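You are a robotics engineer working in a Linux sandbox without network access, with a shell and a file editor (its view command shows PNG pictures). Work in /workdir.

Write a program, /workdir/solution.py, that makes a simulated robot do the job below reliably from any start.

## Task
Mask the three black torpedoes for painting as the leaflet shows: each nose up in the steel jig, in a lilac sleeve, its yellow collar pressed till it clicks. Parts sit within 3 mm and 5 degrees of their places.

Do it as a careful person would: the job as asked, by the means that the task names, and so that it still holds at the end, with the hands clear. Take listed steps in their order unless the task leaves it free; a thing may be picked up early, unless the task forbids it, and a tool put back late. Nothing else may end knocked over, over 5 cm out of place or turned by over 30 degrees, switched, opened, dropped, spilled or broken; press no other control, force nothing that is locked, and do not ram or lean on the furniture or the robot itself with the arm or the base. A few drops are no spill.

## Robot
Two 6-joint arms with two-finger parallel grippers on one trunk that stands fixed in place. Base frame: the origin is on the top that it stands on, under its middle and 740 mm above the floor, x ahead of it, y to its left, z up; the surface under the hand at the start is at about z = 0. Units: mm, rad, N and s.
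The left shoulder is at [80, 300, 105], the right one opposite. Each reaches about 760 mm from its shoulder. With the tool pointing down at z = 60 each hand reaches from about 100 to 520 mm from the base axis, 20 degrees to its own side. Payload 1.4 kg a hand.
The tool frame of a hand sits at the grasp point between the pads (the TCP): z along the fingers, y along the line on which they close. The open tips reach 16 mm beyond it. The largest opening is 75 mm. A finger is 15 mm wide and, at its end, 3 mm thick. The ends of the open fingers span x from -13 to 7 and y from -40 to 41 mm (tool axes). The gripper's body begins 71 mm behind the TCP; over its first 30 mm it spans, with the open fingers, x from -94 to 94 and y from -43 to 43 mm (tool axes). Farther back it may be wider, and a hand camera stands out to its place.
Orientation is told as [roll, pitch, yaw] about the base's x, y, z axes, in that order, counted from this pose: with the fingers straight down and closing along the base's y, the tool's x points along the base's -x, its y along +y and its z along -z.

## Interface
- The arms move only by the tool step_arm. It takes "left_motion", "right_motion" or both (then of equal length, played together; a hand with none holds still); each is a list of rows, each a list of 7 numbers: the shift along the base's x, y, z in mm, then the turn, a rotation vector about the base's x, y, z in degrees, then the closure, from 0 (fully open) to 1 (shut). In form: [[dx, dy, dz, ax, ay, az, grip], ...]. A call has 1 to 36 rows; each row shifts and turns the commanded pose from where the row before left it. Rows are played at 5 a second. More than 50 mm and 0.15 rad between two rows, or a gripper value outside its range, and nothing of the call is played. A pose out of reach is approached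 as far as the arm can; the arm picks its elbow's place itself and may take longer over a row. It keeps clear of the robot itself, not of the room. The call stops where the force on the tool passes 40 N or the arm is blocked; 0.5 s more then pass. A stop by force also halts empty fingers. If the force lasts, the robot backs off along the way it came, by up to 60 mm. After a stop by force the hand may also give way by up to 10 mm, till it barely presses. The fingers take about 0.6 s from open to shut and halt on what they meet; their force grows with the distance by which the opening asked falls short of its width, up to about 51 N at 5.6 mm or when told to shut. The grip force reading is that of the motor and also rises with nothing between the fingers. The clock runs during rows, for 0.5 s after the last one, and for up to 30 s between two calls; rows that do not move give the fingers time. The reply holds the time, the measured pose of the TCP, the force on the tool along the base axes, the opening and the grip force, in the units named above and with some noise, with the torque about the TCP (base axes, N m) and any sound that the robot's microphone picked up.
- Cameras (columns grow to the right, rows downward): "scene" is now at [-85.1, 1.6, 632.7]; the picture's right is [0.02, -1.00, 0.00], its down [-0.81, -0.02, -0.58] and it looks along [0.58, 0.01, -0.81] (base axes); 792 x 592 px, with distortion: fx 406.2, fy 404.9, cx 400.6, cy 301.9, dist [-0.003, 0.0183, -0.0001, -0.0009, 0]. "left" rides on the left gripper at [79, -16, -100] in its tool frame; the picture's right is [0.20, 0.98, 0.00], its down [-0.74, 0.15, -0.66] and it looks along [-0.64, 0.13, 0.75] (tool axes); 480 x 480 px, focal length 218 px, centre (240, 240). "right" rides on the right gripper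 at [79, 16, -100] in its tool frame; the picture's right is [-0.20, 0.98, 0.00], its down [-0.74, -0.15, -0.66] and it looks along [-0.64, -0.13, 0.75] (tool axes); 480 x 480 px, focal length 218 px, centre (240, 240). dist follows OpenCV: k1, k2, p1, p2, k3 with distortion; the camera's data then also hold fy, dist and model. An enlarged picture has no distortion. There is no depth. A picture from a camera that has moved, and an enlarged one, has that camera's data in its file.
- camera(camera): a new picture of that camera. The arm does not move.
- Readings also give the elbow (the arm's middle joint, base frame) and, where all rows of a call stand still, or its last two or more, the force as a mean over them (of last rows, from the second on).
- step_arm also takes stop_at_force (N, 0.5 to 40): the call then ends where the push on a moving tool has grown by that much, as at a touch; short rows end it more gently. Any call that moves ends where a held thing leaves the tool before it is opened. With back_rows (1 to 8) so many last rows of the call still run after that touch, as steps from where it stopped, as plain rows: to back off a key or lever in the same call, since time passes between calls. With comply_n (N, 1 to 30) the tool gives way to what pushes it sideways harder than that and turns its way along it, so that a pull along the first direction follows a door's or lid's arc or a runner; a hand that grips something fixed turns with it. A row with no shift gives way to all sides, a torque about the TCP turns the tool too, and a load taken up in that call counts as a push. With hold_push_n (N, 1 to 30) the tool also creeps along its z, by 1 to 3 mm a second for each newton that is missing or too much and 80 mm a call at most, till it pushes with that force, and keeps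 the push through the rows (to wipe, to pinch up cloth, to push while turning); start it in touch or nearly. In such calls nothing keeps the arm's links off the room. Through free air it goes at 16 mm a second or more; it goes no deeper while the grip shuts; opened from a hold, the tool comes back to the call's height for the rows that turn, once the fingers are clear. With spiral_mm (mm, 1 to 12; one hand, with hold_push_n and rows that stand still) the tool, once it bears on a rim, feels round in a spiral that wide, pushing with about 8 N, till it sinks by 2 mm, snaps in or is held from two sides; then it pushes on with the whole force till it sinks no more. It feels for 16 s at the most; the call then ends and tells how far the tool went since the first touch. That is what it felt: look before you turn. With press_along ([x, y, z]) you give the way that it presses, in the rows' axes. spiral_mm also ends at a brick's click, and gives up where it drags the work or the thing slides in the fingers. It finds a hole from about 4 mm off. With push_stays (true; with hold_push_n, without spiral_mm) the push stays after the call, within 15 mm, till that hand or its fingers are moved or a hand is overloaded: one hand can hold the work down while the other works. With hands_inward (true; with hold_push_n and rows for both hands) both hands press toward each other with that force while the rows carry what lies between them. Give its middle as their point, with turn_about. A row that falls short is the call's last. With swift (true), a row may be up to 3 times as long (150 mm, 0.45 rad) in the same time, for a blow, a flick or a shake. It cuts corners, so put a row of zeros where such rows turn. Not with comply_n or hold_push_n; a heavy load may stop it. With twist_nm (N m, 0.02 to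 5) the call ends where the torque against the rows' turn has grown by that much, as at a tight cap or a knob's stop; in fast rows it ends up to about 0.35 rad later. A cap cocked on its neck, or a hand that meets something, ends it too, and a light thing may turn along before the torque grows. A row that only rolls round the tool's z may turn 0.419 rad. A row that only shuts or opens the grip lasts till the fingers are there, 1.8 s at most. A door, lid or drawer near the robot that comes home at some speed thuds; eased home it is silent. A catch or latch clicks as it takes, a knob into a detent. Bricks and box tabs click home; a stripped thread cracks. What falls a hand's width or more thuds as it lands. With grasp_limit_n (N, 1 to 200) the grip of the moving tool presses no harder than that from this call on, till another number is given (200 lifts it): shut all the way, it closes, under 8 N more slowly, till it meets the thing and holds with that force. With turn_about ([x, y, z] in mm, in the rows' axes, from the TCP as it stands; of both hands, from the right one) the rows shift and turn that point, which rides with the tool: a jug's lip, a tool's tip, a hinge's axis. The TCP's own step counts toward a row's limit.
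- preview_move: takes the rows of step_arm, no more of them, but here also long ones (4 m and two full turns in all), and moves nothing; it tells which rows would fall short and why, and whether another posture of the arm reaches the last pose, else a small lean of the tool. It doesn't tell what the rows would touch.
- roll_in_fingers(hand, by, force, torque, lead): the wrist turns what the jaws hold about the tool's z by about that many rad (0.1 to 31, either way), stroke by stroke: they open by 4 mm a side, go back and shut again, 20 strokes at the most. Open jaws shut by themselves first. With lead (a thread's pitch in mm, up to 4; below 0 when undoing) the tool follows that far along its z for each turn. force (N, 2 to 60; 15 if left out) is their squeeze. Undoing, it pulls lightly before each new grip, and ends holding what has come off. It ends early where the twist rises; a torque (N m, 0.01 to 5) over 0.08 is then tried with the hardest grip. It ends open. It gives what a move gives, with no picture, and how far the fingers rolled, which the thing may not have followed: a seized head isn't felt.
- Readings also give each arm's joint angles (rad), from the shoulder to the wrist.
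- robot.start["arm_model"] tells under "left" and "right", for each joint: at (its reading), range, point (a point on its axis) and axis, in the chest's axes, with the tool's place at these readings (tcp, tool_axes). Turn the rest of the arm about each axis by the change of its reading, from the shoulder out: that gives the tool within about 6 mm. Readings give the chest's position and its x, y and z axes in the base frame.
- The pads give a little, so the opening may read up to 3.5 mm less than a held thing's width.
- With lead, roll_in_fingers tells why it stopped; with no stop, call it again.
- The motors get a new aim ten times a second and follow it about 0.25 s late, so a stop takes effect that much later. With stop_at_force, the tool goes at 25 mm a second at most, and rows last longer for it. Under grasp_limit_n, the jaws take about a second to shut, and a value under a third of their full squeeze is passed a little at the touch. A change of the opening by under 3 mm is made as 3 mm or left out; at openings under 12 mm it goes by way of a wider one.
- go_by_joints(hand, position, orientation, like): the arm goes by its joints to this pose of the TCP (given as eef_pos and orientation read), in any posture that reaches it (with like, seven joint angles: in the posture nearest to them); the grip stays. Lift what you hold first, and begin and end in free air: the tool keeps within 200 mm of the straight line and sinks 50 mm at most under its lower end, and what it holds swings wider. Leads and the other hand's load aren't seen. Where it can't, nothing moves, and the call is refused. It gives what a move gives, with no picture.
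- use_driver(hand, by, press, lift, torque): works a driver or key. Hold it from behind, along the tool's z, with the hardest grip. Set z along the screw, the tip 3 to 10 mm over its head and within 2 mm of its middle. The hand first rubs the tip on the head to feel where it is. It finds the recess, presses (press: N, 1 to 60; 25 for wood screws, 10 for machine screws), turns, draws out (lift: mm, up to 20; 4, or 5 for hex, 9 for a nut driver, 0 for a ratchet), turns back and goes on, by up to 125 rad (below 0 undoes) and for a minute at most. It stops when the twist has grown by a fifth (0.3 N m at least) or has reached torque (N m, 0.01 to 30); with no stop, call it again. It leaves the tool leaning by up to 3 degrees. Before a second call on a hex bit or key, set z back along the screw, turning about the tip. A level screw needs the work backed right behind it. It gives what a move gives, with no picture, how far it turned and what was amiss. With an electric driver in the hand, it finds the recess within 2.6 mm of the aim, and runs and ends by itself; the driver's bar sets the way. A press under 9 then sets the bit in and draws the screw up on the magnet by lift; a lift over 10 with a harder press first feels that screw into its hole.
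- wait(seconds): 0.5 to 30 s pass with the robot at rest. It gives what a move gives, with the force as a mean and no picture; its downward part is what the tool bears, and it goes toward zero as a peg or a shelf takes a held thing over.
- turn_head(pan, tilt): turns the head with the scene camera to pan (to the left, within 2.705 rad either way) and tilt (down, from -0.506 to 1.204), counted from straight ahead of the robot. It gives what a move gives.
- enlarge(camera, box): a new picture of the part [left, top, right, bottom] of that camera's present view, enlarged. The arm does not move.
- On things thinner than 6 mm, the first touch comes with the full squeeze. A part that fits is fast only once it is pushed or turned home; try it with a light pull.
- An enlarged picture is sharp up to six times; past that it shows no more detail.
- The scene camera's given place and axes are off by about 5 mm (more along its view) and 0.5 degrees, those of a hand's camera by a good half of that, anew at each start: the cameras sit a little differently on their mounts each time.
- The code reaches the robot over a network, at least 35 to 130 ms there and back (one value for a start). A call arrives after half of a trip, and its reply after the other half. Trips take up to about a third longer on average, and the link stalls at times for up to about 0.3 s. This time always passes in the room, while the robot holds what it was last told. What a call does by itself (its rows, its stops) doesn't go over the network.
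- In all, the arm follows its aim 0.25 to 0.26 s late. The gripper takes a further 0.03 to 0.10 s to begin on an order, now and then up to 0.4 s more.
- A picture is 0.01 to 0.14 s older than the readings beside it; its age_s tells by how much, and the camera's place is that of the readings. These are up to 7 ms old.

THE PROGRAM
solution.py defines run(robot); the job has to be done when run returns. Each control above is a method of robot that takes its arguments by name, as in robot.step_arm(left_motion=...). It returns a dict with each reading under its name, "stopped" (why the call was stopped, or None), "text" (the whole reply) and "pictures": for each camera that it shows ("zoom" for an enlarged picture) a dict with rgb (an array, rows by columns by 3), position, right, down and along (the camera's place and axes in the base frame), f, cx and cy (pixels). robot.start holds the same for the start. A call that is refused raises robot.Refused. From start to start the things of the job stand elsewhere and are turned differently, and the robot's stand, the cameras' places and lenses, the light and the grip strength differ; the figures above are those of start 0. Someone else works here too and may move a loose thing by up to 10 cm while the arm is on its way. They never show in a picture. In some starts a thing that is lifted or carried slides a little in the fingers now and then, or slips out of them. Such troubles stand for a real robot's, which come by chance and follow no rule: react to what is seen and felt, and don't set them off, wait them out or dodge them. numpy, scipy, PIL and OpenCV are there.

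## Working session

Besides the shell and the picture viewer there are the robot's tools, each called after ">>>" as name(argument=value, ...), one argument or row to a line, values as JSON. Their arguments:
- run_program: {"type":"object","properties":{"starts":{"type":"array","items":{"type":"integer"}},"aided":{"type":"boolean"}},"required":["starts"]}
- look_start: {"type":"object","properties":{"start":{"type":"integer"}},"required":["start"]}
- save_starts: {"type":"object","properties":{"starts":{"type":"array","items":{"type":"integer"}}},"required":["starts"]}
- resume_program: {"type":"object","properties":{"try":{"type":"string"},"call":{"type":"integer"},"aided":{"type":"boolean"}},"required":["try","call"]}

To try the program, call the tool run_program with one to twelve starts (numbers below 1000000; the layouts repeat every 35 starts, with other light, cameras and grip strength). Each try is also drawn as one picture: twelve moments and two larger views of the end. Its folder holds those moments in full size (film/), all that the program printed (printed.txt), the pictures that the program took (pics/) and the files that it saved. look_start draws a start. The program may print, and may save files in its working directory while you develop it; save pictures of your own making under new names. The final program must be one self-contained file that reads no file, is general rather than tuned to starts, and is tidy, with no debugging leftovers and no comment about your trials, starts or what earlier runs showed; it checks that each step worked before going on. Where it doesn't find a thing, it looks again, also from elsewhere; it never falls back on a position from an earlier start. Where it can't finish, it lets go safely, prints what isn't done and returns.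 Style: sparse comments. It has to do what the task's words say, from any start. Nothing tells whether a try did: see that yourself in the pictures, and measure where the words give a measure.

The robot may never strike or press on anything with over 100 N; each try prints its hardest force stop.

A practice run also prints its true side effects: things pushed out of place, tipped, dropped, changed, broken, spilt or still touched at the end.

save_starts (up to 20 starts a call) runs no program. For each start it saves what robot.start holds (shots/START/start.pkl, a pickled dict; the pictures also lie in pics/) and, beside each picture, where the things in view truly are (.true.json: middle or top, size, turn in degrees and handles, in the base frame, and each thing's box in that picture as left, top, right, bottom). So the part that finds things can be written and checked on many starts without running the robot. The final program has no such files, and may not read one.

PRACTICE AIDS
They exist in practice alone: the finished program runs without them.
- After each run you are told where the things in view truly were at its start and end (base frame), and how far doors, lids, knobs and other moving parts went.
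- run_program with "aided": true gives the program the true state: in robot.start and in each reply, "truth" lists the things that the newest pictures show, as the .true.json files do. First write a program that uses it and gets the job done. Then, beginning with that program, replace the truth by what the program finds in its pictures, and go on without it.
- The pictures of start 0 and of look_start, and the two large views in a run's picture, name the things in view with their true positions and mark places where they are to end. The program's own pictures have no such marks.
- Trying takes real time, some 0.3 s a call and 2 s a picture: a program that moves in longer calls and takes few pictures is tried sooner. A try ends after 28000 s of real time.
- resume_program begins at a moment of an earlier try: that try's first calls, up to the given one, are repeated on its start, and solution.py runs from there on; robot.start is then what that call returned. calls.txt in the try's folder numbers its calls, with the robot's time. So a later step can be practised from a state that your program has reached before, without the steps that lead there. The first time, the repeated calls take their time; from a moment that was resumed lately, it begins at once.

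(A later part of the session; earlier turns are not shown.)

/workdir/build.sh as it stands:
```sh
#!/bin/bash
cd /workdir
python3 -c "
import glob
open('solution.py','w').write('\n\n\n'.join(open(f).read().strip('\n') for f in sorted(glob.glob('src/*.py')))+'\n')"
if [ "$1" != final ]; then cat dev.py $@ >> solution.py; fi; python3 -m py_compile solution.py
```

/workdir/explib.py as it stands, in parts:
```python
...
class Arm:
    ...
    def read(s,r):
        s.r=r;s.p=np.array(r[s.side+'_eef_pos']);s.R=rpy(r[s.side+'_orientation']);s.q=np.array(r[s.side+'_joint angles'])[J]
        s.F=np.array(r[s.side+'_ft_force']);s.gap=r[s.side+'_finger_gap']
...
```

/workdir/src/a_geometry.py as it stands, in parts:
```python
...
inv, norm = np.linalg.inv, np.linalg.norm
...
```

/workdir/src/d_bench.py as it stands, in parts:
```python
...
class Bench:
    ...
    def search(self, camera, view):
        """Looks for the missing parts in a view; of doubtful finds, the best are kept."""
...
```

```bash
cd /workdir && python3 - <<'E'
import glob,re
import numpy as np
for run in ('022','026','027','028'):
    rows=[]
    for f in sorted(glob.glob(f'runs/{run}_start*/dev.txt')):
        L=open(f).read().split('\n')
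        for i,l in enumerate(L):
            if 'PRESS' in l and ' 32 ' in l:
                idx=int(l.split('PRESS')[1].split()[1])
                j=i+1; last=None; after=None; st=None
                while j<len(L):
                    if ' push ' in L[j]: last=L[j]; after=L[j+1]
                    if 'stacks' in L[j]: st=L[j]; break
                    j+=1
                if last is None or st is None: continue
                v=lambda s:[float(x) for x in re.search(r'(push \d+|slid) \[([^\]]*)\]',s).group(2).split()]
                try:
                    sw=[float(x) for x in re.search(r'\[([^\]]*)\]',st.split('stacks')[1].split('|')[idx]).group(1).split()]
                    rows.append((f.split('/')[1],int(re.search(r'push (\d+)',last).group(1)),v(last),v(after),sw))
                except Exception as e: print(f,e)
    print(run,len(rows),'sway pct',np.round(np.percentile([np.linalg.norm(r[4]) for r in rows],[50,75,90,100]),1),'lastz',np.round(np.percentile([r[2][2] for r in rows],[0,10,50,100]),1))
    for r in sorted(rows,key=lambda r:-np.linalg.norm(r[4]))[:6]: print('   ',r)
E
cat src/e_arm.py
```

```text
022 33 sway pct [0.4 0.5 0.6 1.4] lastz [-8.4 -6.8 -4.2 -2.1]
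    ('022_start74', 16, [-1.6, 2.4, -4.7], [2.9, 4.7, -1.6], [0.9, 1.1])
    ('022_start74', 16, [-1.2, 2.2, -6.0], [2.7, 5.4, -1.6], [0.9, 0.7])
    ('022_start79', 16, [-3.6, -2.7, -4.2], [-1.2, -2.3, -1.4], [0.6, 0.1])
    ('022_start80', 16, [-0.8, -0.6, -3.4], [1.9, 1.0, -0.9], [0.3, -0.5])
    ('022_start81', 12, [-4.5, -1.7, -5.8], [-1.3, -0.1, -3.1], [-0.2, 0.5])
    ('022_start73', 20, [-0.6, 0.6, -8.4], [3.5, 3.0, -1.1], [-0.5, -0.2])
026 6 sway pct [0.5 0.5 0.5 0.5] lastz [-6.  -5.6 -4.2 -2.3]
    ('026_start82', 8, [-3.7, 0.3, -2.3], [-2.9, 1.5, -0.9], [-0.0, 0.5])
    ('026_start83', 16, [0.9, 0.2, -6.0], [2.5, -1.5, -2.6], [-0.3, 0.4])
    ('026_start83', 12, [-2.0, -1.2, -3.9], [0.5, -2.0, -2.5], [0.4, 0.3])
    ('026_start82', 12, [-1.4, 0.3, -3.0], [-0.9, 0.7, -0.8], [-0.1, 0.4])
    ('026_start82', 16, [-4.8, 0.8, -5.2], [-0.9, 0.0, -2.5], [0.1, 0.3])
    ('026_start83', 12, [-4.2, -1.6, -4.6], [-0.2, -0.7, -2.4], [-0.1, -0.1])
027 36 sway pct [0.3 0.4 0.5 0.9] lastz [-12.2  -6.6  -3.8  -1.2]
    ('027_start113', 16, [-5.0, -1.5, -6.5], [0.3, 1.0, -2.1], [0.6, 0.7])
    ('027_start87', 8, [-5.6, -0.4, -3.9], [-1.4, -0.2, -2.1], [0.5, 0.6])
    ('027_start86', 16, [-2.9, -3.2, -3.8], [0.5, -0.6, -1.4], [-0.5, 0.2])
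    ('027_start115', 20, [0.3, -1.2, -6.0], [3.5, 2.4, -0.8], [0.0, -0.5])
    ('027_start88', 16, [3.3, 0.1, -3.4], [5.0, 1.1, -0.4], [-0.0, 0.5])
    ('027_start89', 12, [1.4, -1.2, -4.0], [1.2, 1.2, -0.9], [-0.5, -0.0])
028 36 sway pct [0.3 0.5 2.  3.8] lastz [-9.2 -7.6 -4.5 -1.4]
    ('028_start93', 20, [0.6, -0.6, -8.4], [6.3, 2.3, -1.2], [3.2, 2.0])
    ('028_start90', 16, [-7.6, -2.4, -6.8], [-4.9, 0.6, -2.0], [-1.8, 3.0])
    ('028_start98', 20, [2.7, -0.0, -5.1], [5.7, 2.7, -0.1], [2.4, 2.4])
    ('028_start105', 16, [-4.0, -1.2, -6.8], [-2.0, -0.5, -1.9], [1.2, 2.0])
    ('028_start99', 16, [-3.8, -2.7, -6.0], [0.1, 0.7, -2.3], [-1.2, 1.2])
    ('028_start91', 16, [-9.3, -3.8, -9.1], [-3.0, 0.9, -3.4], [0.4, 0.6])
# ---------------------------------------------------------------- arms

class Arm:
    """One arm, steered by where its fingers truly are rather than by where they are read."""

    OPENING = 75.0
    # How far a joint trails its command through friction.
    LAG = np.array([0.006, 0.014, 0.016, 0.015, 0.010, 0.010])
    STIFFNESS = np.array([80, 80, 80, 10, 10, 10]) * 1000.0
    # The errors of the readings (joint zeros, sag per N m, shift): usual value and likely spread.
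    USUAL = np.r_[[0] * 6, np.array([0.03, 0.03, 0.7, 0.7]) * DEG, 0, 0, 0]
    LIKELY = np.r_[np.array([0.6, 0.4, 0.4, 3, 3, 3, 0.05, 0.05, 0.4, 0.5]) * DEG, 15, 15, 6]

    def __init__(self, robot, side):
        self.robot, self.side = robot, side
        self.chain = Chain(robot.start["arm_model"][side], np.array(robot.start["chest position"]))
        self.take_in(robot.start)
        self.aim, self.closure = self.reading, 0.0
        self.clicks, self.dropped, self.astray = 0, False, False
        self.bracket = inv(self.reading) @ View(robot.start["pictures"][side]).pose
        self.mount = self.bracket
        self.lens = robot.start["pictures"][side]
        self.errors, self.sightings = self.USUAL.copy(), []
        self.local = np.eye(4)
        self.lag = np.array([-self.LAG, self.LAG])

    def take_in(self, reply):
        axes = Rotation.from_euler("xyz", reply[self.side + "_orientation"]).as_matrix() @ DOWN
        self.reading = pose_of(reply[self.side + "_eef_pos"], axes)
        self.angles, self.gap = reply[self.side + "_joint angles"], reply[self.side + "_finger_gap"]

    @property
    def q(self):
        return self.chain.inverse(self.reading)

    @property
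    def pose(self):
        return self.local @ self.modelled(self.q, self.errors)

    @property
    def tip(self):
        return carry(self.pose, FINGERTIP)

    @property
    def closed(self):
        return self.closure > 0.7

    def bend(self, q, errors):
        return errors[:6] + np.r_[0, errors[6:10], 0] * self.chain.weight(q)

    def modelled(self, q, errors):
        return shifted(self.chain.forward(q + self.bend(q, errors)), errors[10:])

    def jacobian(self, point):
        return self.chain.jacobian(self.q + self.bend(self.q, self.errors), point)

    def joints_for(self, pose):
        q = self.chain.inverse(shifted(inv(self.local) @ pose, -self.errors[10:]))
        return q - self.bend(q - self.bend(q, self.errors), self.errors)

    def learn(self, pose, spread):
        """Refits the arm's errors with one more sighting of the tool's true pose."""
        loose = spread_of(1.0, 0.3)
        weight = inv(np.linalg.cholesky(spread @ spread.T + loose @ loose.T))
        self.sightings.append((self.q, pose, weight))
        qs, poses, weights = map(np.array, zip(*self.sightings))

        def misfit(errors):
            off = weights @ difference(self.modelled(qs, errors), poses)[..., None]
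            return np.r_[off.ravel(), (errors - self.USUAL) / self.LIKELY]

        self.errors = least_squares(misfit, self.errors, x_scale=self.LIKELY, loss="soft_l1",
                                    f_scale=2).x
        self.local = pose @ inv(self.modelled(self.q, self.errors))

    def look(self, points=None):
        """A picture from the hand's camera, enlarged around the points if there are any."""
        lens = View(self.lens)
        lens.pose = self.pose @ self.mount
        view = View(snap(self.robot, self.side, lens, points))
        self.reading = view.pose @ inv(self.bracket)
        view.pose = self.pose @ self.mount
        return view

    def play(self, aims, **options):
        """Sends commanded poses as rows."""
        aims = [pose for a, b in zip([self.aim, *aims], aims) for pose in between(a, b, 40)]
        for first in range(0, len(aims), 36):
            batch = np.array([self.aim, *aims[first:first + 36]])
            rows = difference(batch[1:], batch[:-1]) / [1, 1, 1, DEG, DEG, DEG]
            rows = [row + [self.closure] for row in rows.tolist()]
            reply = self.robot.step_arm(**{self.side + "_motion": rows}, **options)
            self.take_in(reply)
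            self.aim = batch[-1]
            self.clicks += bool(re.search(r"heard:.*(snap|click)", reply["text"]))
            if reply["stopped"]:
                self.aim = self.reading
                self.dropped |= "left the tool" in reply["stopped"]
                raise Trouble(f"the {self.side} arm {reply['stopped']}")
            if "out of reach" in reply["text"]:
                self.aim, self.astray = self.reading, True
                raise Trouble(f"the {self.side} arm fell short")

    def restate_aim(self):
        """Rows count from the commanded pose, which is unknown once one has fallen short."""
        orientation = Rotation.from_matrix(self.aim[:3, :3] @ DOWN).as_euler("xyz")
        self.astray = False
        self.take_in(self.robot.go_by_joints(hand=self.side, position=self.aim[:3, 3].tolist(),
                                             orientation=orientation.tolist(), like=self.angles))

    def grip(self, gap, newtons=200):
        self.closure = float(1 - gap / self.OPENING)
        self.play([self.aim] * 3, grasp_limit_n=newtons)

    def relax(self):
        self.play(between(self.aim, self.reading, 12))

    def thrust(self, force, point):
        """How far the joints have to be commanded beyond their place to push with a force."""
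        return force @ self.jacobian(point)[:3] / self.STIFFNESS

    def push(self, goal, force, point):
        thrust = self.thrust(force, point)
        aim = self.chain.forward(self.joints_for(goal) + thrust + np.clip(thrust, *self.lag))
        self.play([*between(self.aim, aim, 6), aim])

    def follow(self, qs, rest=1, thrust=0.0):
        """Moves through joint angles, a set a row, leading each joint by its expected lag."""
        if self.chain.room(np.array(qs)).min() < -0.22:
            raise Trouble(f"the {self.side} arm does not reach there")
        lead, aims = self.chain.inverse(self.aim) - self.q - thrust, []
        for q, step in zip(qs, np.diff([self.q, *qs], axis=0)):
            lead = np.clip(lead + 8 * step, *self.lag)
            aims.append(self.chain.forward(q + lead + thrust))
        self.play(aims + aims[-1:] * rest)

    def slide(self, goal, step=6.0, thrust=0.0):
        self.follow(self.joints_for(between(self.pose, goal, step)), thrust=thrust)

    def settle(self, goal, focus=None, within=(0.6, 1.5, 0.8), tries=6):
        """Works off the rest of the way, till the focus is within (sideways, height, degrees)."""
        focus = goal[:3, 3] if focus is None else focus
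        scale = 1 / np.array([within[0], within[0], within[1], *[within[2] * DEG] * 2, 3 * DEG])
        target, stuck = self.joints_for(goal), np.zeros(6)
        for _ in range(tries):
            q = self.q
            effect = scale[:, None] * self.jacobian(focus)
            wanted = effect @ (target - q)
            if norm(wanted) < 1.2:
                return True
            step = least_slip_step(effect, wanted)
            eased = 0.5 * (self.chain.inverse(self.aim) - q + self.lag.mean(0))
            lead = np.where(step == 0, eased, np.where(step > 0, self.lag[1], self.lag[0]))
            stuck = np.where(stuck * step > 0, stuck, 0)
            self.play([self.chain.forward(q + step + lead + stuck)] * 2)
            gone = (self.q - q) * np.sign(step)
            moved = gone > 0.0012
            for j in np.flatnonzero(moved):
                seen = q[j] + step[j] + lead[j] + stuck[j] - self.q[j]
                self.lag[int(step[j] > 0), j] += 0.4 * np.clip(seen - lead[j], -0.008, 0.008)
            stuck = np.where(moved, 0, stuck + np.sign(step) * 0.2 * self.LAG)
        return False


def least_slip_step(effect, wanted):
    """The joint step for a small correction; a joint that starts to move does so with a jerk."""
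    jerk = norm(effect, axis=0) * [0.0015, 0.0025, 0.0025, 0.001, 0.001, 0.0015]
    best, best_cost = None, np.inf
    for used in itertools.product((True, False), repeat=6):
        if any(used):
            step = np.linalg.lstsq(effect * used, wanted, rcond=None)[0] * used
            cost = np.sum((effect @ step - wanted) ** 2) + np.sum((jerk * used) ** 2)
            if cost < best_cost:
                best, best_cost = step, cost
    return best
```

```bash
cd /workdir && cp -r src old/v028 && ./build.sh final && wc -l solution.py && awk 'length>100' solution.py | wc -l && grep -n -i -E 'truth|open\(|pickle|dev|debug|TODO|start [0-9]|run [0-9]|trial' solution.py; cat src/a_geometry.py src/b_shapes.py src/c_sight.py
```

```text
1643 solution.py
0
93:    """Square root of a pose's covariance, from deviations along and about the given axes."""
"""Masks three torpedoes: each into the jig, then a sleeve over it, then a collar pressed on.

Lengths are mm. Poses are 4 x 4 matrices; a part's origin is the middle of its foot, z its axis.
"""
import itertools
import re
from collections import namedtuple
from contextlib import contextmanager

import cv2
import numpy as np
from scipy.optimize import least_squares
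from scipy.spatial.transform import Rotation

X, Y, Z = np.eye(3)
DEG = np.pi / 180
DOWN = np.diag([-1.0, 1.0, -1.0])
inv, norm = np.linalg.inv, np.linalg.norm


class Trouble(Exception):
    """A step did not work."""


# ---------------------------------------------------------------- geometry

def unit(v):
    return v / np.maximum(norm(v, axis=-1, keepdims=True), 1e-9)


def turn(vector):
    return Rotation.from_rotvec(vector).as_matrix()


def turn_of(matrix):
    return Rotation.from_matrix(matrix).as_rotvec()


def turn_between(a, b):
    across = np.cross(a, b)
    return turn(unit(across) * np.arctan2(norm(across), a @ b))


def pose_of(place=(0, 0, 0), axes=np.eye(3)):
    place = np.asarray(place, float)
    pose = np.zeros(np.broadcast_shapes(place.shape[:-1], axes.shape[:-2]) + (4, 4))
    pose[..., :3, :3], pose[..., :3, 3], pose[..., 3, 3] = axes, place, 1
    return pose


def carry(pose, points):
    return np.asarray(points, float) @ pose[:3, :3].T + pose[:3, 3]


def shifted(pose, by):
    return pose_of(by) @ pose


def spun(angle):
    return pose_of(axes=turn(angle * Z))


def twist(x, pivot):
    """The motion that shifts the pivot by x[:3] and turns about it by x[3:]."""
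    axes = turn(x[3:])
    return pose_of(pivot + x[:3] - axes @ pivot, axes)


def difference(a, b):
    """Shift and turn that lead from pose b to pose a."""
    spin = turn_of(a[..., :3, :3] @ np.swapaxes(b[..., :3, :3], -1, -2))
    return np.concatenate([a[..., :3, 3] - b[..., :3, 3], spin], -1)


def between(a, b, step):
    """Poses on the straight way from a to b, without a."""
    d = difference(b, a)
    count = max(1, int(np.ceil(max(norm(d[:3]), 280 * norm(d[3:])) / step)))
    share = np.arange(1, count + 1)[:, None] / count
    return pose_of(a[:3, 3] + share * d[:3], turn(share * d[3:]) @ a[:3, :3])


def tool_axes(heading, tilt):
    """The tool leaning forward from straight down by tilt, towards heading."""
    return turn(heading * Z) @ turn(-tilt * Y) @ DOWN


def heading_of(v):
    return np.arctan2(v[1], v[0])


def spread_of(shift, degrees, axes=np.eye(3)):
    """Square root of a pose's covariance, from deviations along and about the given axes."""
    sizes = np.r_[np.broadcast_to(shift, 3), np.broadcast_to(degrees, 3) * DEG]
    return np.kron(np.eye(2), axes) * sizes


class Chain:
    """An arm's kinematics. Angles count from the upper arm upright and the tool level ahead."""

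    JOINTS = [0, 1, 3, 4, 5, 6]
    ZERO = np.array([0, 0, np.pi / 2, 0, np.pi / 2, 0])
    AXES = np.array([Z, Y, Y, Y, Z, X])
    LEAST_BEND = 0.4

    def __init__(self, model, chest):
        points = np.array(model["point"])[self.JOINTS] + chest
        axes = unit(np.array(model["axis"])[self.JOINTS])
        motion = np.eye(4)
        for j, angle in enumerate(self.ZERO - np.array(model["at"])[self.JOINTS]):
            step = twist(np.r_[0, 0, 0, axes[j] * angle], points[j])
            points[j], axes[j] = carry(motion, points[j]), motion[:3, :3] @ axes[j]
            motion = motion @ step
        signs = np.sign(np.sum(axes * self.AXES, 1))[:, None]
        self.limits = np.sort((np.array(model["range"])[self.JOINTS] - self.ZERO[:, None]) * signs)
        tcp = carry(motion, np.add(model["tcp"], chest))
        points[4:] = points[4, 0], 0, points[5, 2]
        points[:, 1] = tcp[1] = points[0, 1]
        self.points, self.base = points, points[0]
        self.tool = pose_of(tcp, tool_axes(0, np.pi / 2))
        self.bones = np.diff(points[:5], axis=0) @ [1, 0, 1j]
        self.limits[2, 0] = np.angle(self.bones[2] / self.bones[1]) + self.LEAST_BEND

    def links(self, q):
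        """How each link has moved from its place at zero angles."""
        motion, motions = np.eye(4), []
        for j, point in enumerate(self.points):
            axes = turn(q[..., j, None] * self.AXES[j])
            motion = motion @ pose_of(point - axes @ point, axes)
            motions.append(motion)
        return motions

    def forward(self, q):
        return self.links(q)[-1] @ self.tool

    def inverse(self, pose):
        """Joint angles; beyond the arm's length the elbow comes out past its limit."""
        axes = pose[..., :3, :3] @ self.tool[:3, :3].T
        wrist = pose[..., :3, 3] + axes @ (self.points[4] - self.tool[:3, 3]) - self.base
        yaw = np.arctan2(wrist[..., 1], wrist[..., 0])
        rest = turn(-yaw[..., None] * Z) @ axes
        pitch = np.arctan2(-rest[..., 2, 0], rest[..., 0, 0])
        neck, upper, fore, last = self.bones
        span = (norm(wrist[..., :2], axis=-1) + 1j * wrist[..., 2]
                - neck - last * np.exp(-1j * pitch))
        cosine = (abs(span) ** 2 - abs(upper) ** 2 - abs(fore) ** 2) / (2 * abs(upper * fore))
        elbow = np.arccos(np.clip(cosine, -1, 0.98)) + np.angle(fore / upper)
        shoulder = np.angle((upper + fore * np.exp(-1j * elbow)) / span)
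        return np.stack([yaw, shoulder, np.where(cosine < 1.05, elbow, -2.0),
                         pitch - shoulder - elbow, np.arcsin(np.clip(rest[..., 1, 0], -1, 1)),
                         np.arctan2(-rest[..., 1, 2], rest[..., 1, 1])], -1)

    def room(self, q):
        """The least distance of a joint from its limit."""
        return np.minimum(q - self.limits[:, 0], self.limits[:, 1] - q).min(-1)

    def jacobian(self, q, point):
        columns = []
        for motion, origin, axis in zip(self.links(q), self.points, self.AXES):
            axis = motion[:3, :3] @ axis
            columns.append(np.r_[np.cross(axis, point - carry(motion, origin)), axis])
        return np.array(columns).T

    def weight(self, q):
        """Rough torque of the arm's own weight on each joint, in N m."""
        p = self.points
        centres = [p[0], (p[1] + p[2]) / 2, (p[2] + p[3]) / 2, p[4] + 40 * Z, p[4] + 35 * X,
                   p[4] + 70 * X]
        load, moment, torques = 0, 0, []
        for j, motion in reversed(list(enumerate(self.links(q)))):
            newtons = (0, 13, 10, 4.5, 4, 7)[j]
            load, moment = load + newtons, moment + newtons * (motion @ np.r_[centres[j], 1])
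            lever = (moment - load * (motion @ np.r_[p[j], 1]))[..., :3]
            torques.append(np.sum(np.cross(lever, -Z) * (motion[..., :3, :3] @ self.AXES[j]), -1))
        return np.stack(torques[::-1], -1) / 1000


# ---------------------------------------------------------------- shapes

# A convex piece of a shape: its corners, what tells it from its ground, the spacing of its
# outline's samples and the spans of height in which that outline counts.
Piece = namedtuple("Piece", "points colour spacing spans", defaults=[((-np.inf, np.inf),)])
Kind = namedtuple("Kind", "name length radius shape")
DARK, YELLOW, LILAC = range(3)


def lathe(profile, x=0.0, y=0.0):
    angles = np.arange(72) * 5 * DEG
    return np.array([[x + r * np.cos(a), y + r * np.sin(a), z] for z, r in profile for a in angles])


def box(*spans):
    return np.array(list(itertools.product(*spans)), float)


BOARD_Z = 10.0
JIG_TOP, SOCKET_TOP, SOCKET_FLOOR = 21.4, 45.4, 6.0
# The jig's top, the board and the table: height, middle and half size in the jig's frame.
LEVELS = [(JIG_TOP, (0, 0), (40, 110)), (0, (-30, 0), (180, 380)),
          (-BOARD_Z, (0, 0), (np.inf, np.inf))]
HEAD_POLE = (np.array([(0.0, 0.0, 0.0), (-30.0, 0.0, 600.0)]), 50)
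BASE_PLATES = [(pose_of([60, y, 0]), (44, 108, 25)) for y in (-300, 300)]
STANDS = {"torpedo": (18, 18, 46), "sleeve": (7, 7, 25)}
SOCKETS = (-65.0, 0.0, 65.0)
JIG = ([Piece(box((-39.9, 39.9), (-109.7, 109.7), (0.3, JIG_TOP)), DARK, 5)]
       + [Piece(lathe([(JIG_TOP, 12.35), (SOCKET_TOP, 12.35)], y=y), YELLOW, 2, [(28, 50)])
          for y in SOCKETS]
       + [Piece(lathe([(SOCKET_TOP, 8.7)], y=y), DARK, 2.5) for y in SOCKETS])
TORPEDO = Kind("torpedo", 168.0, 7.5, [Piece(
    lathe([(0, 7.5), (146, 7.5), (150, 7.35), (154, 6.95), (158, 6.25), (162, 5.1), (165, 3.5),
           (167, 1.6), (167.8, 0.2)]), DARK, 1.5, [(-1, 6), (42, 170)])])
SLEEVE = Kind("sleeve", 98.0, 9.5, [Piece(lathe([(0, 9.5), (98, 9.5)]), LILAC, 1.5)])
COLLAR = Kind("collar", 12.0, 11.7, [Piece(lathe([(0, 11.7), (12, 11.7)]), YELLOW, 1)])
KINDS = (TORPEDO, SLEEVE, COLLAR)
# Where a sleeve's and a collar's foot belong, counted from the torpedo's tail.
SLEEVE_SEAT = SOCKET_TOP - SOCKET_FLOOR
COLLAR_SEAT = SLEEVE_SEAT + SLEEVE.length
FINGERTIP = np.array([6.0, 0.0, 15.5])


def fingers(gap):
    """The two fingertips in the tool's frame."""
    tip = [(7, 0, 14), (7, 2.85, 14), (-4.6, 0, 14), (-4.6, 2.7, 14)]
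    knee = [(6.8, 0, -13.2), (6.8, 7.7, -13.2), (-25.5, 0, -13.2), (-25.5, 2, -13.2)]
    root = [(6.6, 0, -42), (6.6, 20.6, -42), (-47.5, 0, -42), (-47.5, 2, -42)]
    return [Piece((np.array(corners) + gap / 2 * Y) * [1, side, 1], DARK, 0.7, [span])
            for side in (1, -1)
            for corners, span in ((tip + knee, (-13, 15)), (knee + root, (-32, -13.4)))]


def end_for_end(kind):
    return pose_of(kind.length * Z, turn(np.pi * X))


def either_way(kind, pose):
    return [pose, pose @ end_for_end(kind)] if kind is TORPEDO else [pose]


def squeezed(kind, gap):
    """A part's shape between the fingers, which close along its y."""
    scale = [1, 1 if kind is TORPEDO else min(1, (gap + 0.6) / 2 / kind.radius), 1]
    return [piece._replace(points=piece.points * scale) for piece in kind.shape]


def section(shape, low, high):
    """The shape with only the outline between two heights."""
    return [piece._replace(spans=[(max(a, low), min(b, high)) for a, b in piece.spans])
            for piece in shape]


# ---------------------------------------------------------------- sight

Fit = namedtuple("Fit", "pose spread match seen")


class View:
    """A picture without distortion, and the pose of its camera."""

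    def __init__(self, picture, correction=np.eye(4)):
        axes = np.array([picture["right"], picture["down"], picture["along"]]).T
        self.pose = correction @ pose_of(picture["position"], turn(turn_of(axes)))
        self.f, self.centre = picture["f"], np.array([picture["cx"], picture["cy"]]) - 0.5
        self.size = np.array(picture["rgb"].shape[1::-1])
        self.rgb = cv2.GaussianBlur(np.asarray(picture["rgb"], np.float32), (0, 0), 0.8)
        red, green, blue = cv2.split(np.log(self.rgb + 10))
        # Darkness, yellowness and lilacness, each scaled so that 1 is a clear difference.
        self.colours = cv2.merge([-(red + green + blue) / 0.9, (red + green - 2 * blue) / 0.7,
                                  (red + blue - 2 * green) / 0.24])

    @property
    def place(self):
        return self.pose[:3, 3]

    def depth(self, points):
        return (points - self.place) @ self.pose[:3, 2]

    def pixel(self, points):
        local = (points - self.place) @ self.pose[:3, :3]
        return self.centre + self.f * local[..., :2] / np.maximum(local[..., 2:], 1)

    def ray(self, pixels):
        flat = (np.asarray(pixels, float) - self.centre) / self.f
        return unit(flat @ self.pose[:3, :2].T + self.pose[:3, 2])

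    def at_height(self, pixels, z):
        ray = self.ray(pixels)
        return self.place + ray * (z - self.place[2]) / np.minimum(ray[..., 2:], -1e-3)

    def shows(self, points, border=3):
        pixels = self.pixel(points)
        return ((pixels > border) & (pixels < self.size - 1 - border)).all(-1)


def sample(image, pixels):
    pixels = pixels.astype(np.float32)
    return cv2.remap(image, pixels[..., 0], pixels[..., 1], cv2.INTER_LINEAR,
                     borderMode=cv2.BORDER_REPLICATE)


def outline(view, shape, pose):
    """Points of the outline in view, their outward normals and colours, and their share of all."""
    points, tangents, colours = [], [], []
    eye = carry(inv(pose), view.place)
    for piece in shape:
        rays = piece.points - eye
        rays = rays @ turn_between(Z, unit(unit(rays).mean(0)))
        flat = 1000 * rays[:, :2] / np.maximum(rays[:, 2:], 1)
        hull = cv2.convexHull(flat.astype(np.float32), returnPoints=False).ravel()
        loop = piece.points[np.r_[hull, hull[0]]]
        sides = np.diff(loop, axis=0)
        ends = np.r_[0, np.cumsum(norm(sides, axis=1))]
        marks = np.arange(piece.spacing / 2, ends[-1], piece.spacing)
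        index = np.searchsorted(ends, marks) - 1
        along = unit(sides[index])
        found = loop[index] + along * (marks - ends[index])[:, None]
        keep = np.any([(found[:, 2] >= a) & (found[:, 2] <= b) for a, b in piece.spans], 0)
        points.append(found[keep])
        tangents.append(along[keep])
        colours.append(np.full(keep.sum(), piece.colour))
    points = carry(pose, np.vstack(points))
    along = unit(view.pixel(points + 0.1 * np.vstack(tangents) @ pose[:3, :3].T)
                 - view.pixel(points))
    keep = view.shows(points)
    return (points[keep], (along[:, ::-1] * [1, -1])[keep], np.concatenate(colours)[keep],
            keep.sum() / max(len(keep), 1))


def contrast(view, pixels, normals, colours, width):
    """How much more of their colour lies inside than outside; pixels is points by tries by 2."""
    step = width * normals[:, None]
    both = sample(view.colours, pixels - step) - sample(view.colours, pixels + step)
    return both[np.arange(len(colours)), :, colours]


def nearest_edges(view, pixels, normals, colours, reach):
    """Distance along each normal to the best edge within reach, and whether there is one."""
    steps = np.arange(-reach - 1, reach + 1.1, 0.5)
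    line = pixels[:, None] + steps[:, None] * normals[:, None]
    rgb = sample(view.rgb, line)
    slope = norm(rgb[:, 2:] - rgb[:, :-2], axis=2)
    right = np.clip(contrast(view, line[:, 2:-2], normals, colours, 2), 0, 1)
    peak = (slope[:, 1:-1] >= slope[:, :-2]) & (slope[:, 1:-1] >= slope[:, 2:]) & (right > 0.35)
    merit = peak * right * np.sqrt(slope[:, 1:-1]) / (1 + (steps[2:-2] / reach) ** 2)
    rows, best = np.arange(len(pixels)), merit.argmax(1)
    a, b, c = (slope[rows, best + k] for k in range(3))
    return steps[best + 2] + 0.25 * (a - c) / np.minimum(a - 2 * b + c, -1e-6), peak[rows, best]


def fit(view, shape, pose, spread, pivot=None, slack=0.0):
    """Moves a pose, within its spread about the pivot, till the outline lies on edges in view.

    The camera may itself be off by about slack mm. The result has the narrowed spread, the share
    of the outline in view that lies on an edge (match) and the share that is in view (seen).
    """
    pivot = pose[:3, 3] if pivot is None else pivot
    count = spread.shape[1]
    state, width = np.zeros(count + 3), 2.0
    for stage in range(7):
        x = spread @ state[:count]
        points, normals, colours, seen = outline(view, shape, twist(x, pivot) @ pose)
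        if len(points) < 12:
            return Fit(pose, spread, 0.0, 0.0)
        pixels = view.pixel(points)
        scale = view.f / np.median(view.depth(points))
        moves = spread[:3].T + np.cross(spread[3:].T, (points - pivot - x[:3])[:, None])
        flow = np.concatenate([(view.pixel(points[:, None] + 1e-3 * moves) - pixels[:, None]) * 1e3,
                               np.tile(slack * scale * np.eye(2), (len(points), 1, 1)),
                               max(0.25, 0.1 * scale) * normals[:, None]], 1)
        pixels = pixels + state[count:] @ flow[:, count:]
        slopes = np.einsum("nkd,nd->nk", flow, normals)
        if stage == 0:
            state, width = coarse_state(view, pixels, normals, colours, flow, scale)
            continue
        reach = max(2.0, 0.4 * scale, width * (3, 2, 1, 0.5, 0, 0)[stage - 1])
        gaps, found = nearest_edges(view, pixels, normals, colours, round(reach))
        gaps, change = np.where(found, gaps, 0), np.zeros_like(state)
        noise = max(reach / 3, 0.03 * scale * np.sqrt(len(points)))
        for _ in range(6):
            weights = found / (1 + ((gaps - slopes @ change) / (reach / 4)) ** 2) / noise ** 2
            information = slopes.T * weights @ slopes + np.eye(count + 3)
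            change = np.linalg.solve(information, slopes.T @ (weights * gaps) - state)
        state = state + change
    match = np.mean(found & (abs(gaps - slopes @ change) < max(1.0, 0.25 * scale)))
    narrowed = spread @ np.linalg.cholesky(inv(information)[:count, :count])
    return Fit(twist(spread @ state[:count], pivot) @ pose, narrowed, match, seen)


def coarse_state(view, pixels, normals, colours, flow, scale):
    """Searches a grid over the two ways in which the outline is least certain."""
    sizes, ways = np.linalg.eigh(np.einsum("nkd,nld->kl", flow, flow) / len(flow))
    sizes, ways = np.sqrt(np.maximum(sizes[-2:], 1e-6)), ways[:, -2:]
    width = max(2.0, 0.8 * scale, sizes[1] / 9)
    ticks = [np.arange(-n, n + 1) * width / size
             for size, n in zip(sizes, (3.2 * sizes / width).astype(int))]
    states = np.array(list(itertools.product(*ticks))) @ ways.T
    merit = np.clip(contrast(view, pixels[:, None] + states @ flow, normals, colours, width), -1, 1)
    return states[np.argmax(merit.mean(0) - 0.004 * np.sum(states ** 2, 1))], width


def snap(robot, camera, lens, points):
    """A new picture without distortion, enlarged around the points if there are any."""
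    low, high = np.zeros(2), lens.size.astype(float)
    if points is not None:
        pixels = np.clip(lens.pixel(np.asarray(points)), low, high)
        size = lens.size * max(1 / 6, (np.ptp(pixels, axis=0) / lens.size).max())
        low = np.clip((pixels.min(0) + pixels.max(0) - size) / 2, 0, high - size)
        high = low + size
    corners = [int(round(v)) for v in (*low, *high)]
    return robot.enlarge(camera=camera, box=corners)["pictures"]["zoom"]


def around(points, margin):
    offsets = margin * np.array([X, Y, Z, -X, -Y, -Z])
    return (np.reshape(points, (-1, 1, 3)) + offsets).reshape(-1, 3)
```

```bash
cd /workdir && cat src/f_paths.py; python3 -m pyflakes solution.py 2>&1 | head
```

```text
# ---------------------------------------------------------------- paths

# Balls (x, z, radius) that cover a finger, in the tool's frame.
FINGER_BALLS = [(4, 12, 3), (-3, 12, 3), (3, 3, 4), (-11, 3, 4), (2, -10, 5), (-20, -10, 5),
                (0, -24, 7), (-32, -24, 7), (-2, -39, 10), (-25, -40, 10), (-48, -41, 9),
                (-6, -55, 13), (-35, -56, 13), (-62, -57, 11), (-85, -62, 11)]


def hand_balls(arm, gap):
    """Balls (x, y, z, radius) that cover the hand, in the tool's frame."""
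    balls = [(x, side * (gap / 2 + r), z, r) for x, z, r in FINGER_BALLS for side in (1, -1)]
    balls += [(x, y, -81, 20) for x in (-15, -44, -75) for y in (-28, 0, 28)]
    balls += [(-44, 0, -115, 36), (-44, 0, -160, 38)]
    camera_and_stalk = (86, 20), (55, 10), (35, 10), (10, 12)
    return balls + [(x, arm.bracket[1, 3], -109, r) for x, r in camera_and_stalk]


def part_balls(part):
    heights = np.arange(6, part.kind.length, 12)[:, None]
    return [(*centre, part.kind.radius + 1) for centre in carry(part.pose, heights * Z)]


def arm_balls(arm, qs, hand):
    """Centres and radii of balls over the whole arm; the first six cover its base and upper arm."""
    links, p = arm.chain.links(qs), arm.chain.points
    groups = [(links[0], [(*p[0] - 30 * Z, 55), (*p[1], 55)]),
              (links[1], [(*c, 42) for c in np.linspace(p[1], p[2], 5)[1:]]),
              (links[2], [(*c, 42) for c in np.linspace(p[2] + 60 * Z, p[3], 5)]),
              (links[3], [(*p[4] + 60 * Z, 40)]),
              (arm.local @ arm.modelled(qs, arm.errors), hand)]
    centres = [np.array(balls)[:, :3] @ motion[:, :3, :3].swapaxes(1, 2) + motion[:, None, :3, 3]
               for motion, balls in groups]
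    return np.hstack(centres), np.concatenate([np.array(balls)[:, 3] for _, balls in groups])


class Space:
    """The free room around one arm. The fingertips and what they hold may touch down on ground."""

    def __init__(self, arm, other, obstacles, gap, held, ground):
        hand, load = hand_balls(arm, gap), part_balls(held) if held else []
        self.arm, self.hand, self.ground = arm, hand + load, ground
        self.tips = np.array([False] * 6 + [ball[2] > -15 for ball in hand] + [True] * len(load))
        self.boxes, self.rods = obstacles
        self.other = arm_balls(other, other.q[None], hand_balls(other, other.gap)[::3])

    def clearance(self, qs):
        centres, radii = arm_balls(self.arm, qs, self.hand)
        moving, gaps = centres[:, 6:], []
        for pose, half in self.boxes:
            gap = norm(np.maximum(abs(carry(inv(pose), moving)) - half, 0), axis=-1)
            gaps.append(np.where(self.tips & (pose[2, 3] + half[2] < self.ground + 5), np.inf, gap))
        for (a, b), radius in self.rods:
            share = np.clip((moving - a) @ (b - a) / np.sum((b - a) ** 2), 0, 1)
            gaps.append(norm(moving - a - share[..., None] * (b - a), axis=-1) - radius)
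        other = norm(moving[:, :, None] - self.other[0], axis=-1) - self.other[1]
        gaps.append(other.min(-1) - 20)
        own = (norm(centres[:, 12:, None] - centres[:, None, :6], axis=-1) - radii[:6]).min(-1) - 5
        return np.minimum((np.min(gaps, 0) - radii[6:]).min(1), (own - radii[12:]).min(1))

    def cost_of(self, poses):
        """How awkward the straight way through some poses is; infinite where it cannot be gone."""
        way = np.vstack([poses[:1]] + [between(a, b, 15) for a, b in zip(poses, poses[1:])])
        qs = self.arm.joints_for(way)
        room = self.arm.chain.room(qs).min()
        if room < 0.06 or abs(np.diff(qs, axis=0)).max(initial=0) > 0.3:
            return np.inf
        free = self.clearance(qs).min()
        if free < 3:
            return np.inf
        cramped, strained = max(0, 25 - free) / 7, max(0, 0.25 - room) / 0.12
        return cramped ** 2 + strained ** 2 + np.max(qs[:, 4] ** 2)

    def leg(self, a, b):
        """Evenly spaced joint angles from a to b, their spacing in mm and their clearances."""
        length = norm((b - a) * [480, 420, 450, 260, 190, 140])
        qs = np.linspace(a, b, 2 + int(length / 18))
        return qs, length / (len(qs) - 1), self.clearance(qs)

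    def detours(self, q):
        """Joint angles with the hand higher up or farther in."""
        pose = self.arm.local @ self.arm.modelled(q, self.arm.errors)
        outward = turn(q[0] * Z) @ X
        tilted = turn(np.outer(np.arange(0, 50, 10) * DEG, np.cross(outward, Z))) @ pose[:3, :3]
        found = [q]
        for up, back in itertools.product((0, 45, 100, 170, 240), (0, 90, -70)):
            qs = self.arm.joints_for(pose_of(pose[:3, 3] + up * Z - back * outward, tilted))
            found += list(qs[self.arm.chain.room(qs) > 0.1][:1]) if up or back else []
        return found

    def route(self, goal):
        """Rows of joint angles that lead to a pose, slower where things are near."""
        first, last = self.detours(self.arm.q), self.detours(self.arm.joints_for(goal))
        least = min(6.0, self.clearance(np.array([first[0], last[0]])).min() - 1.5)

        def cost(a, b):
            _, spacing, free = self.leg(a, b)
            if free.min() < least:
                return np.inf
            return spacing * np.sum(1 + (np.maximum(0, 40 - free[1:]) / 14) ** 3)

        out, home = [cost(first[0], q) for q in first], [cost(q, last[0]) for q in last]
        best, corners = np.inf, None
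        pairs = np.ndindex(len(first), len(last))
        for i, k in sorted(pairs, key=lambda pair: out[pair[0]] + home[pair[1]]):
            if out[i] + home[k] + 300 * norm((first[i] - last[k])[:3]) < best:
                total = out[i] + home[k] + cost(first[i], last[k])
                if total < best:
                    best, corners = total, [first[0], first[i], last[k], last[0]]
        if corners is None:
            raise Trouble(f"no free way for the {self.arm.side} arm")
        rows = []
        for a, b in zip(corners, corners[1:]):
            qs, spacing, free = self.leg(a, b)
            pace = np.clip(0.6 * np.minimum(free[1:], free[:-1]), 8, 40)
            pace[[0, -1]] = np.minimum(pace[[0, -1]], 14)
            times = np.r_[0, np.cumsum(spacing / pace)]
            ticks = np.linspace(0, times[-1], 1 + int(np.ceil(times[-1])))[1:]
            rows += list(a + np.outer(np.interp(ticks, times, np.linspace(0, 1, len(qs))), b - a))
        return rows or last[:1]
python3.13: No module named pyflakes
```

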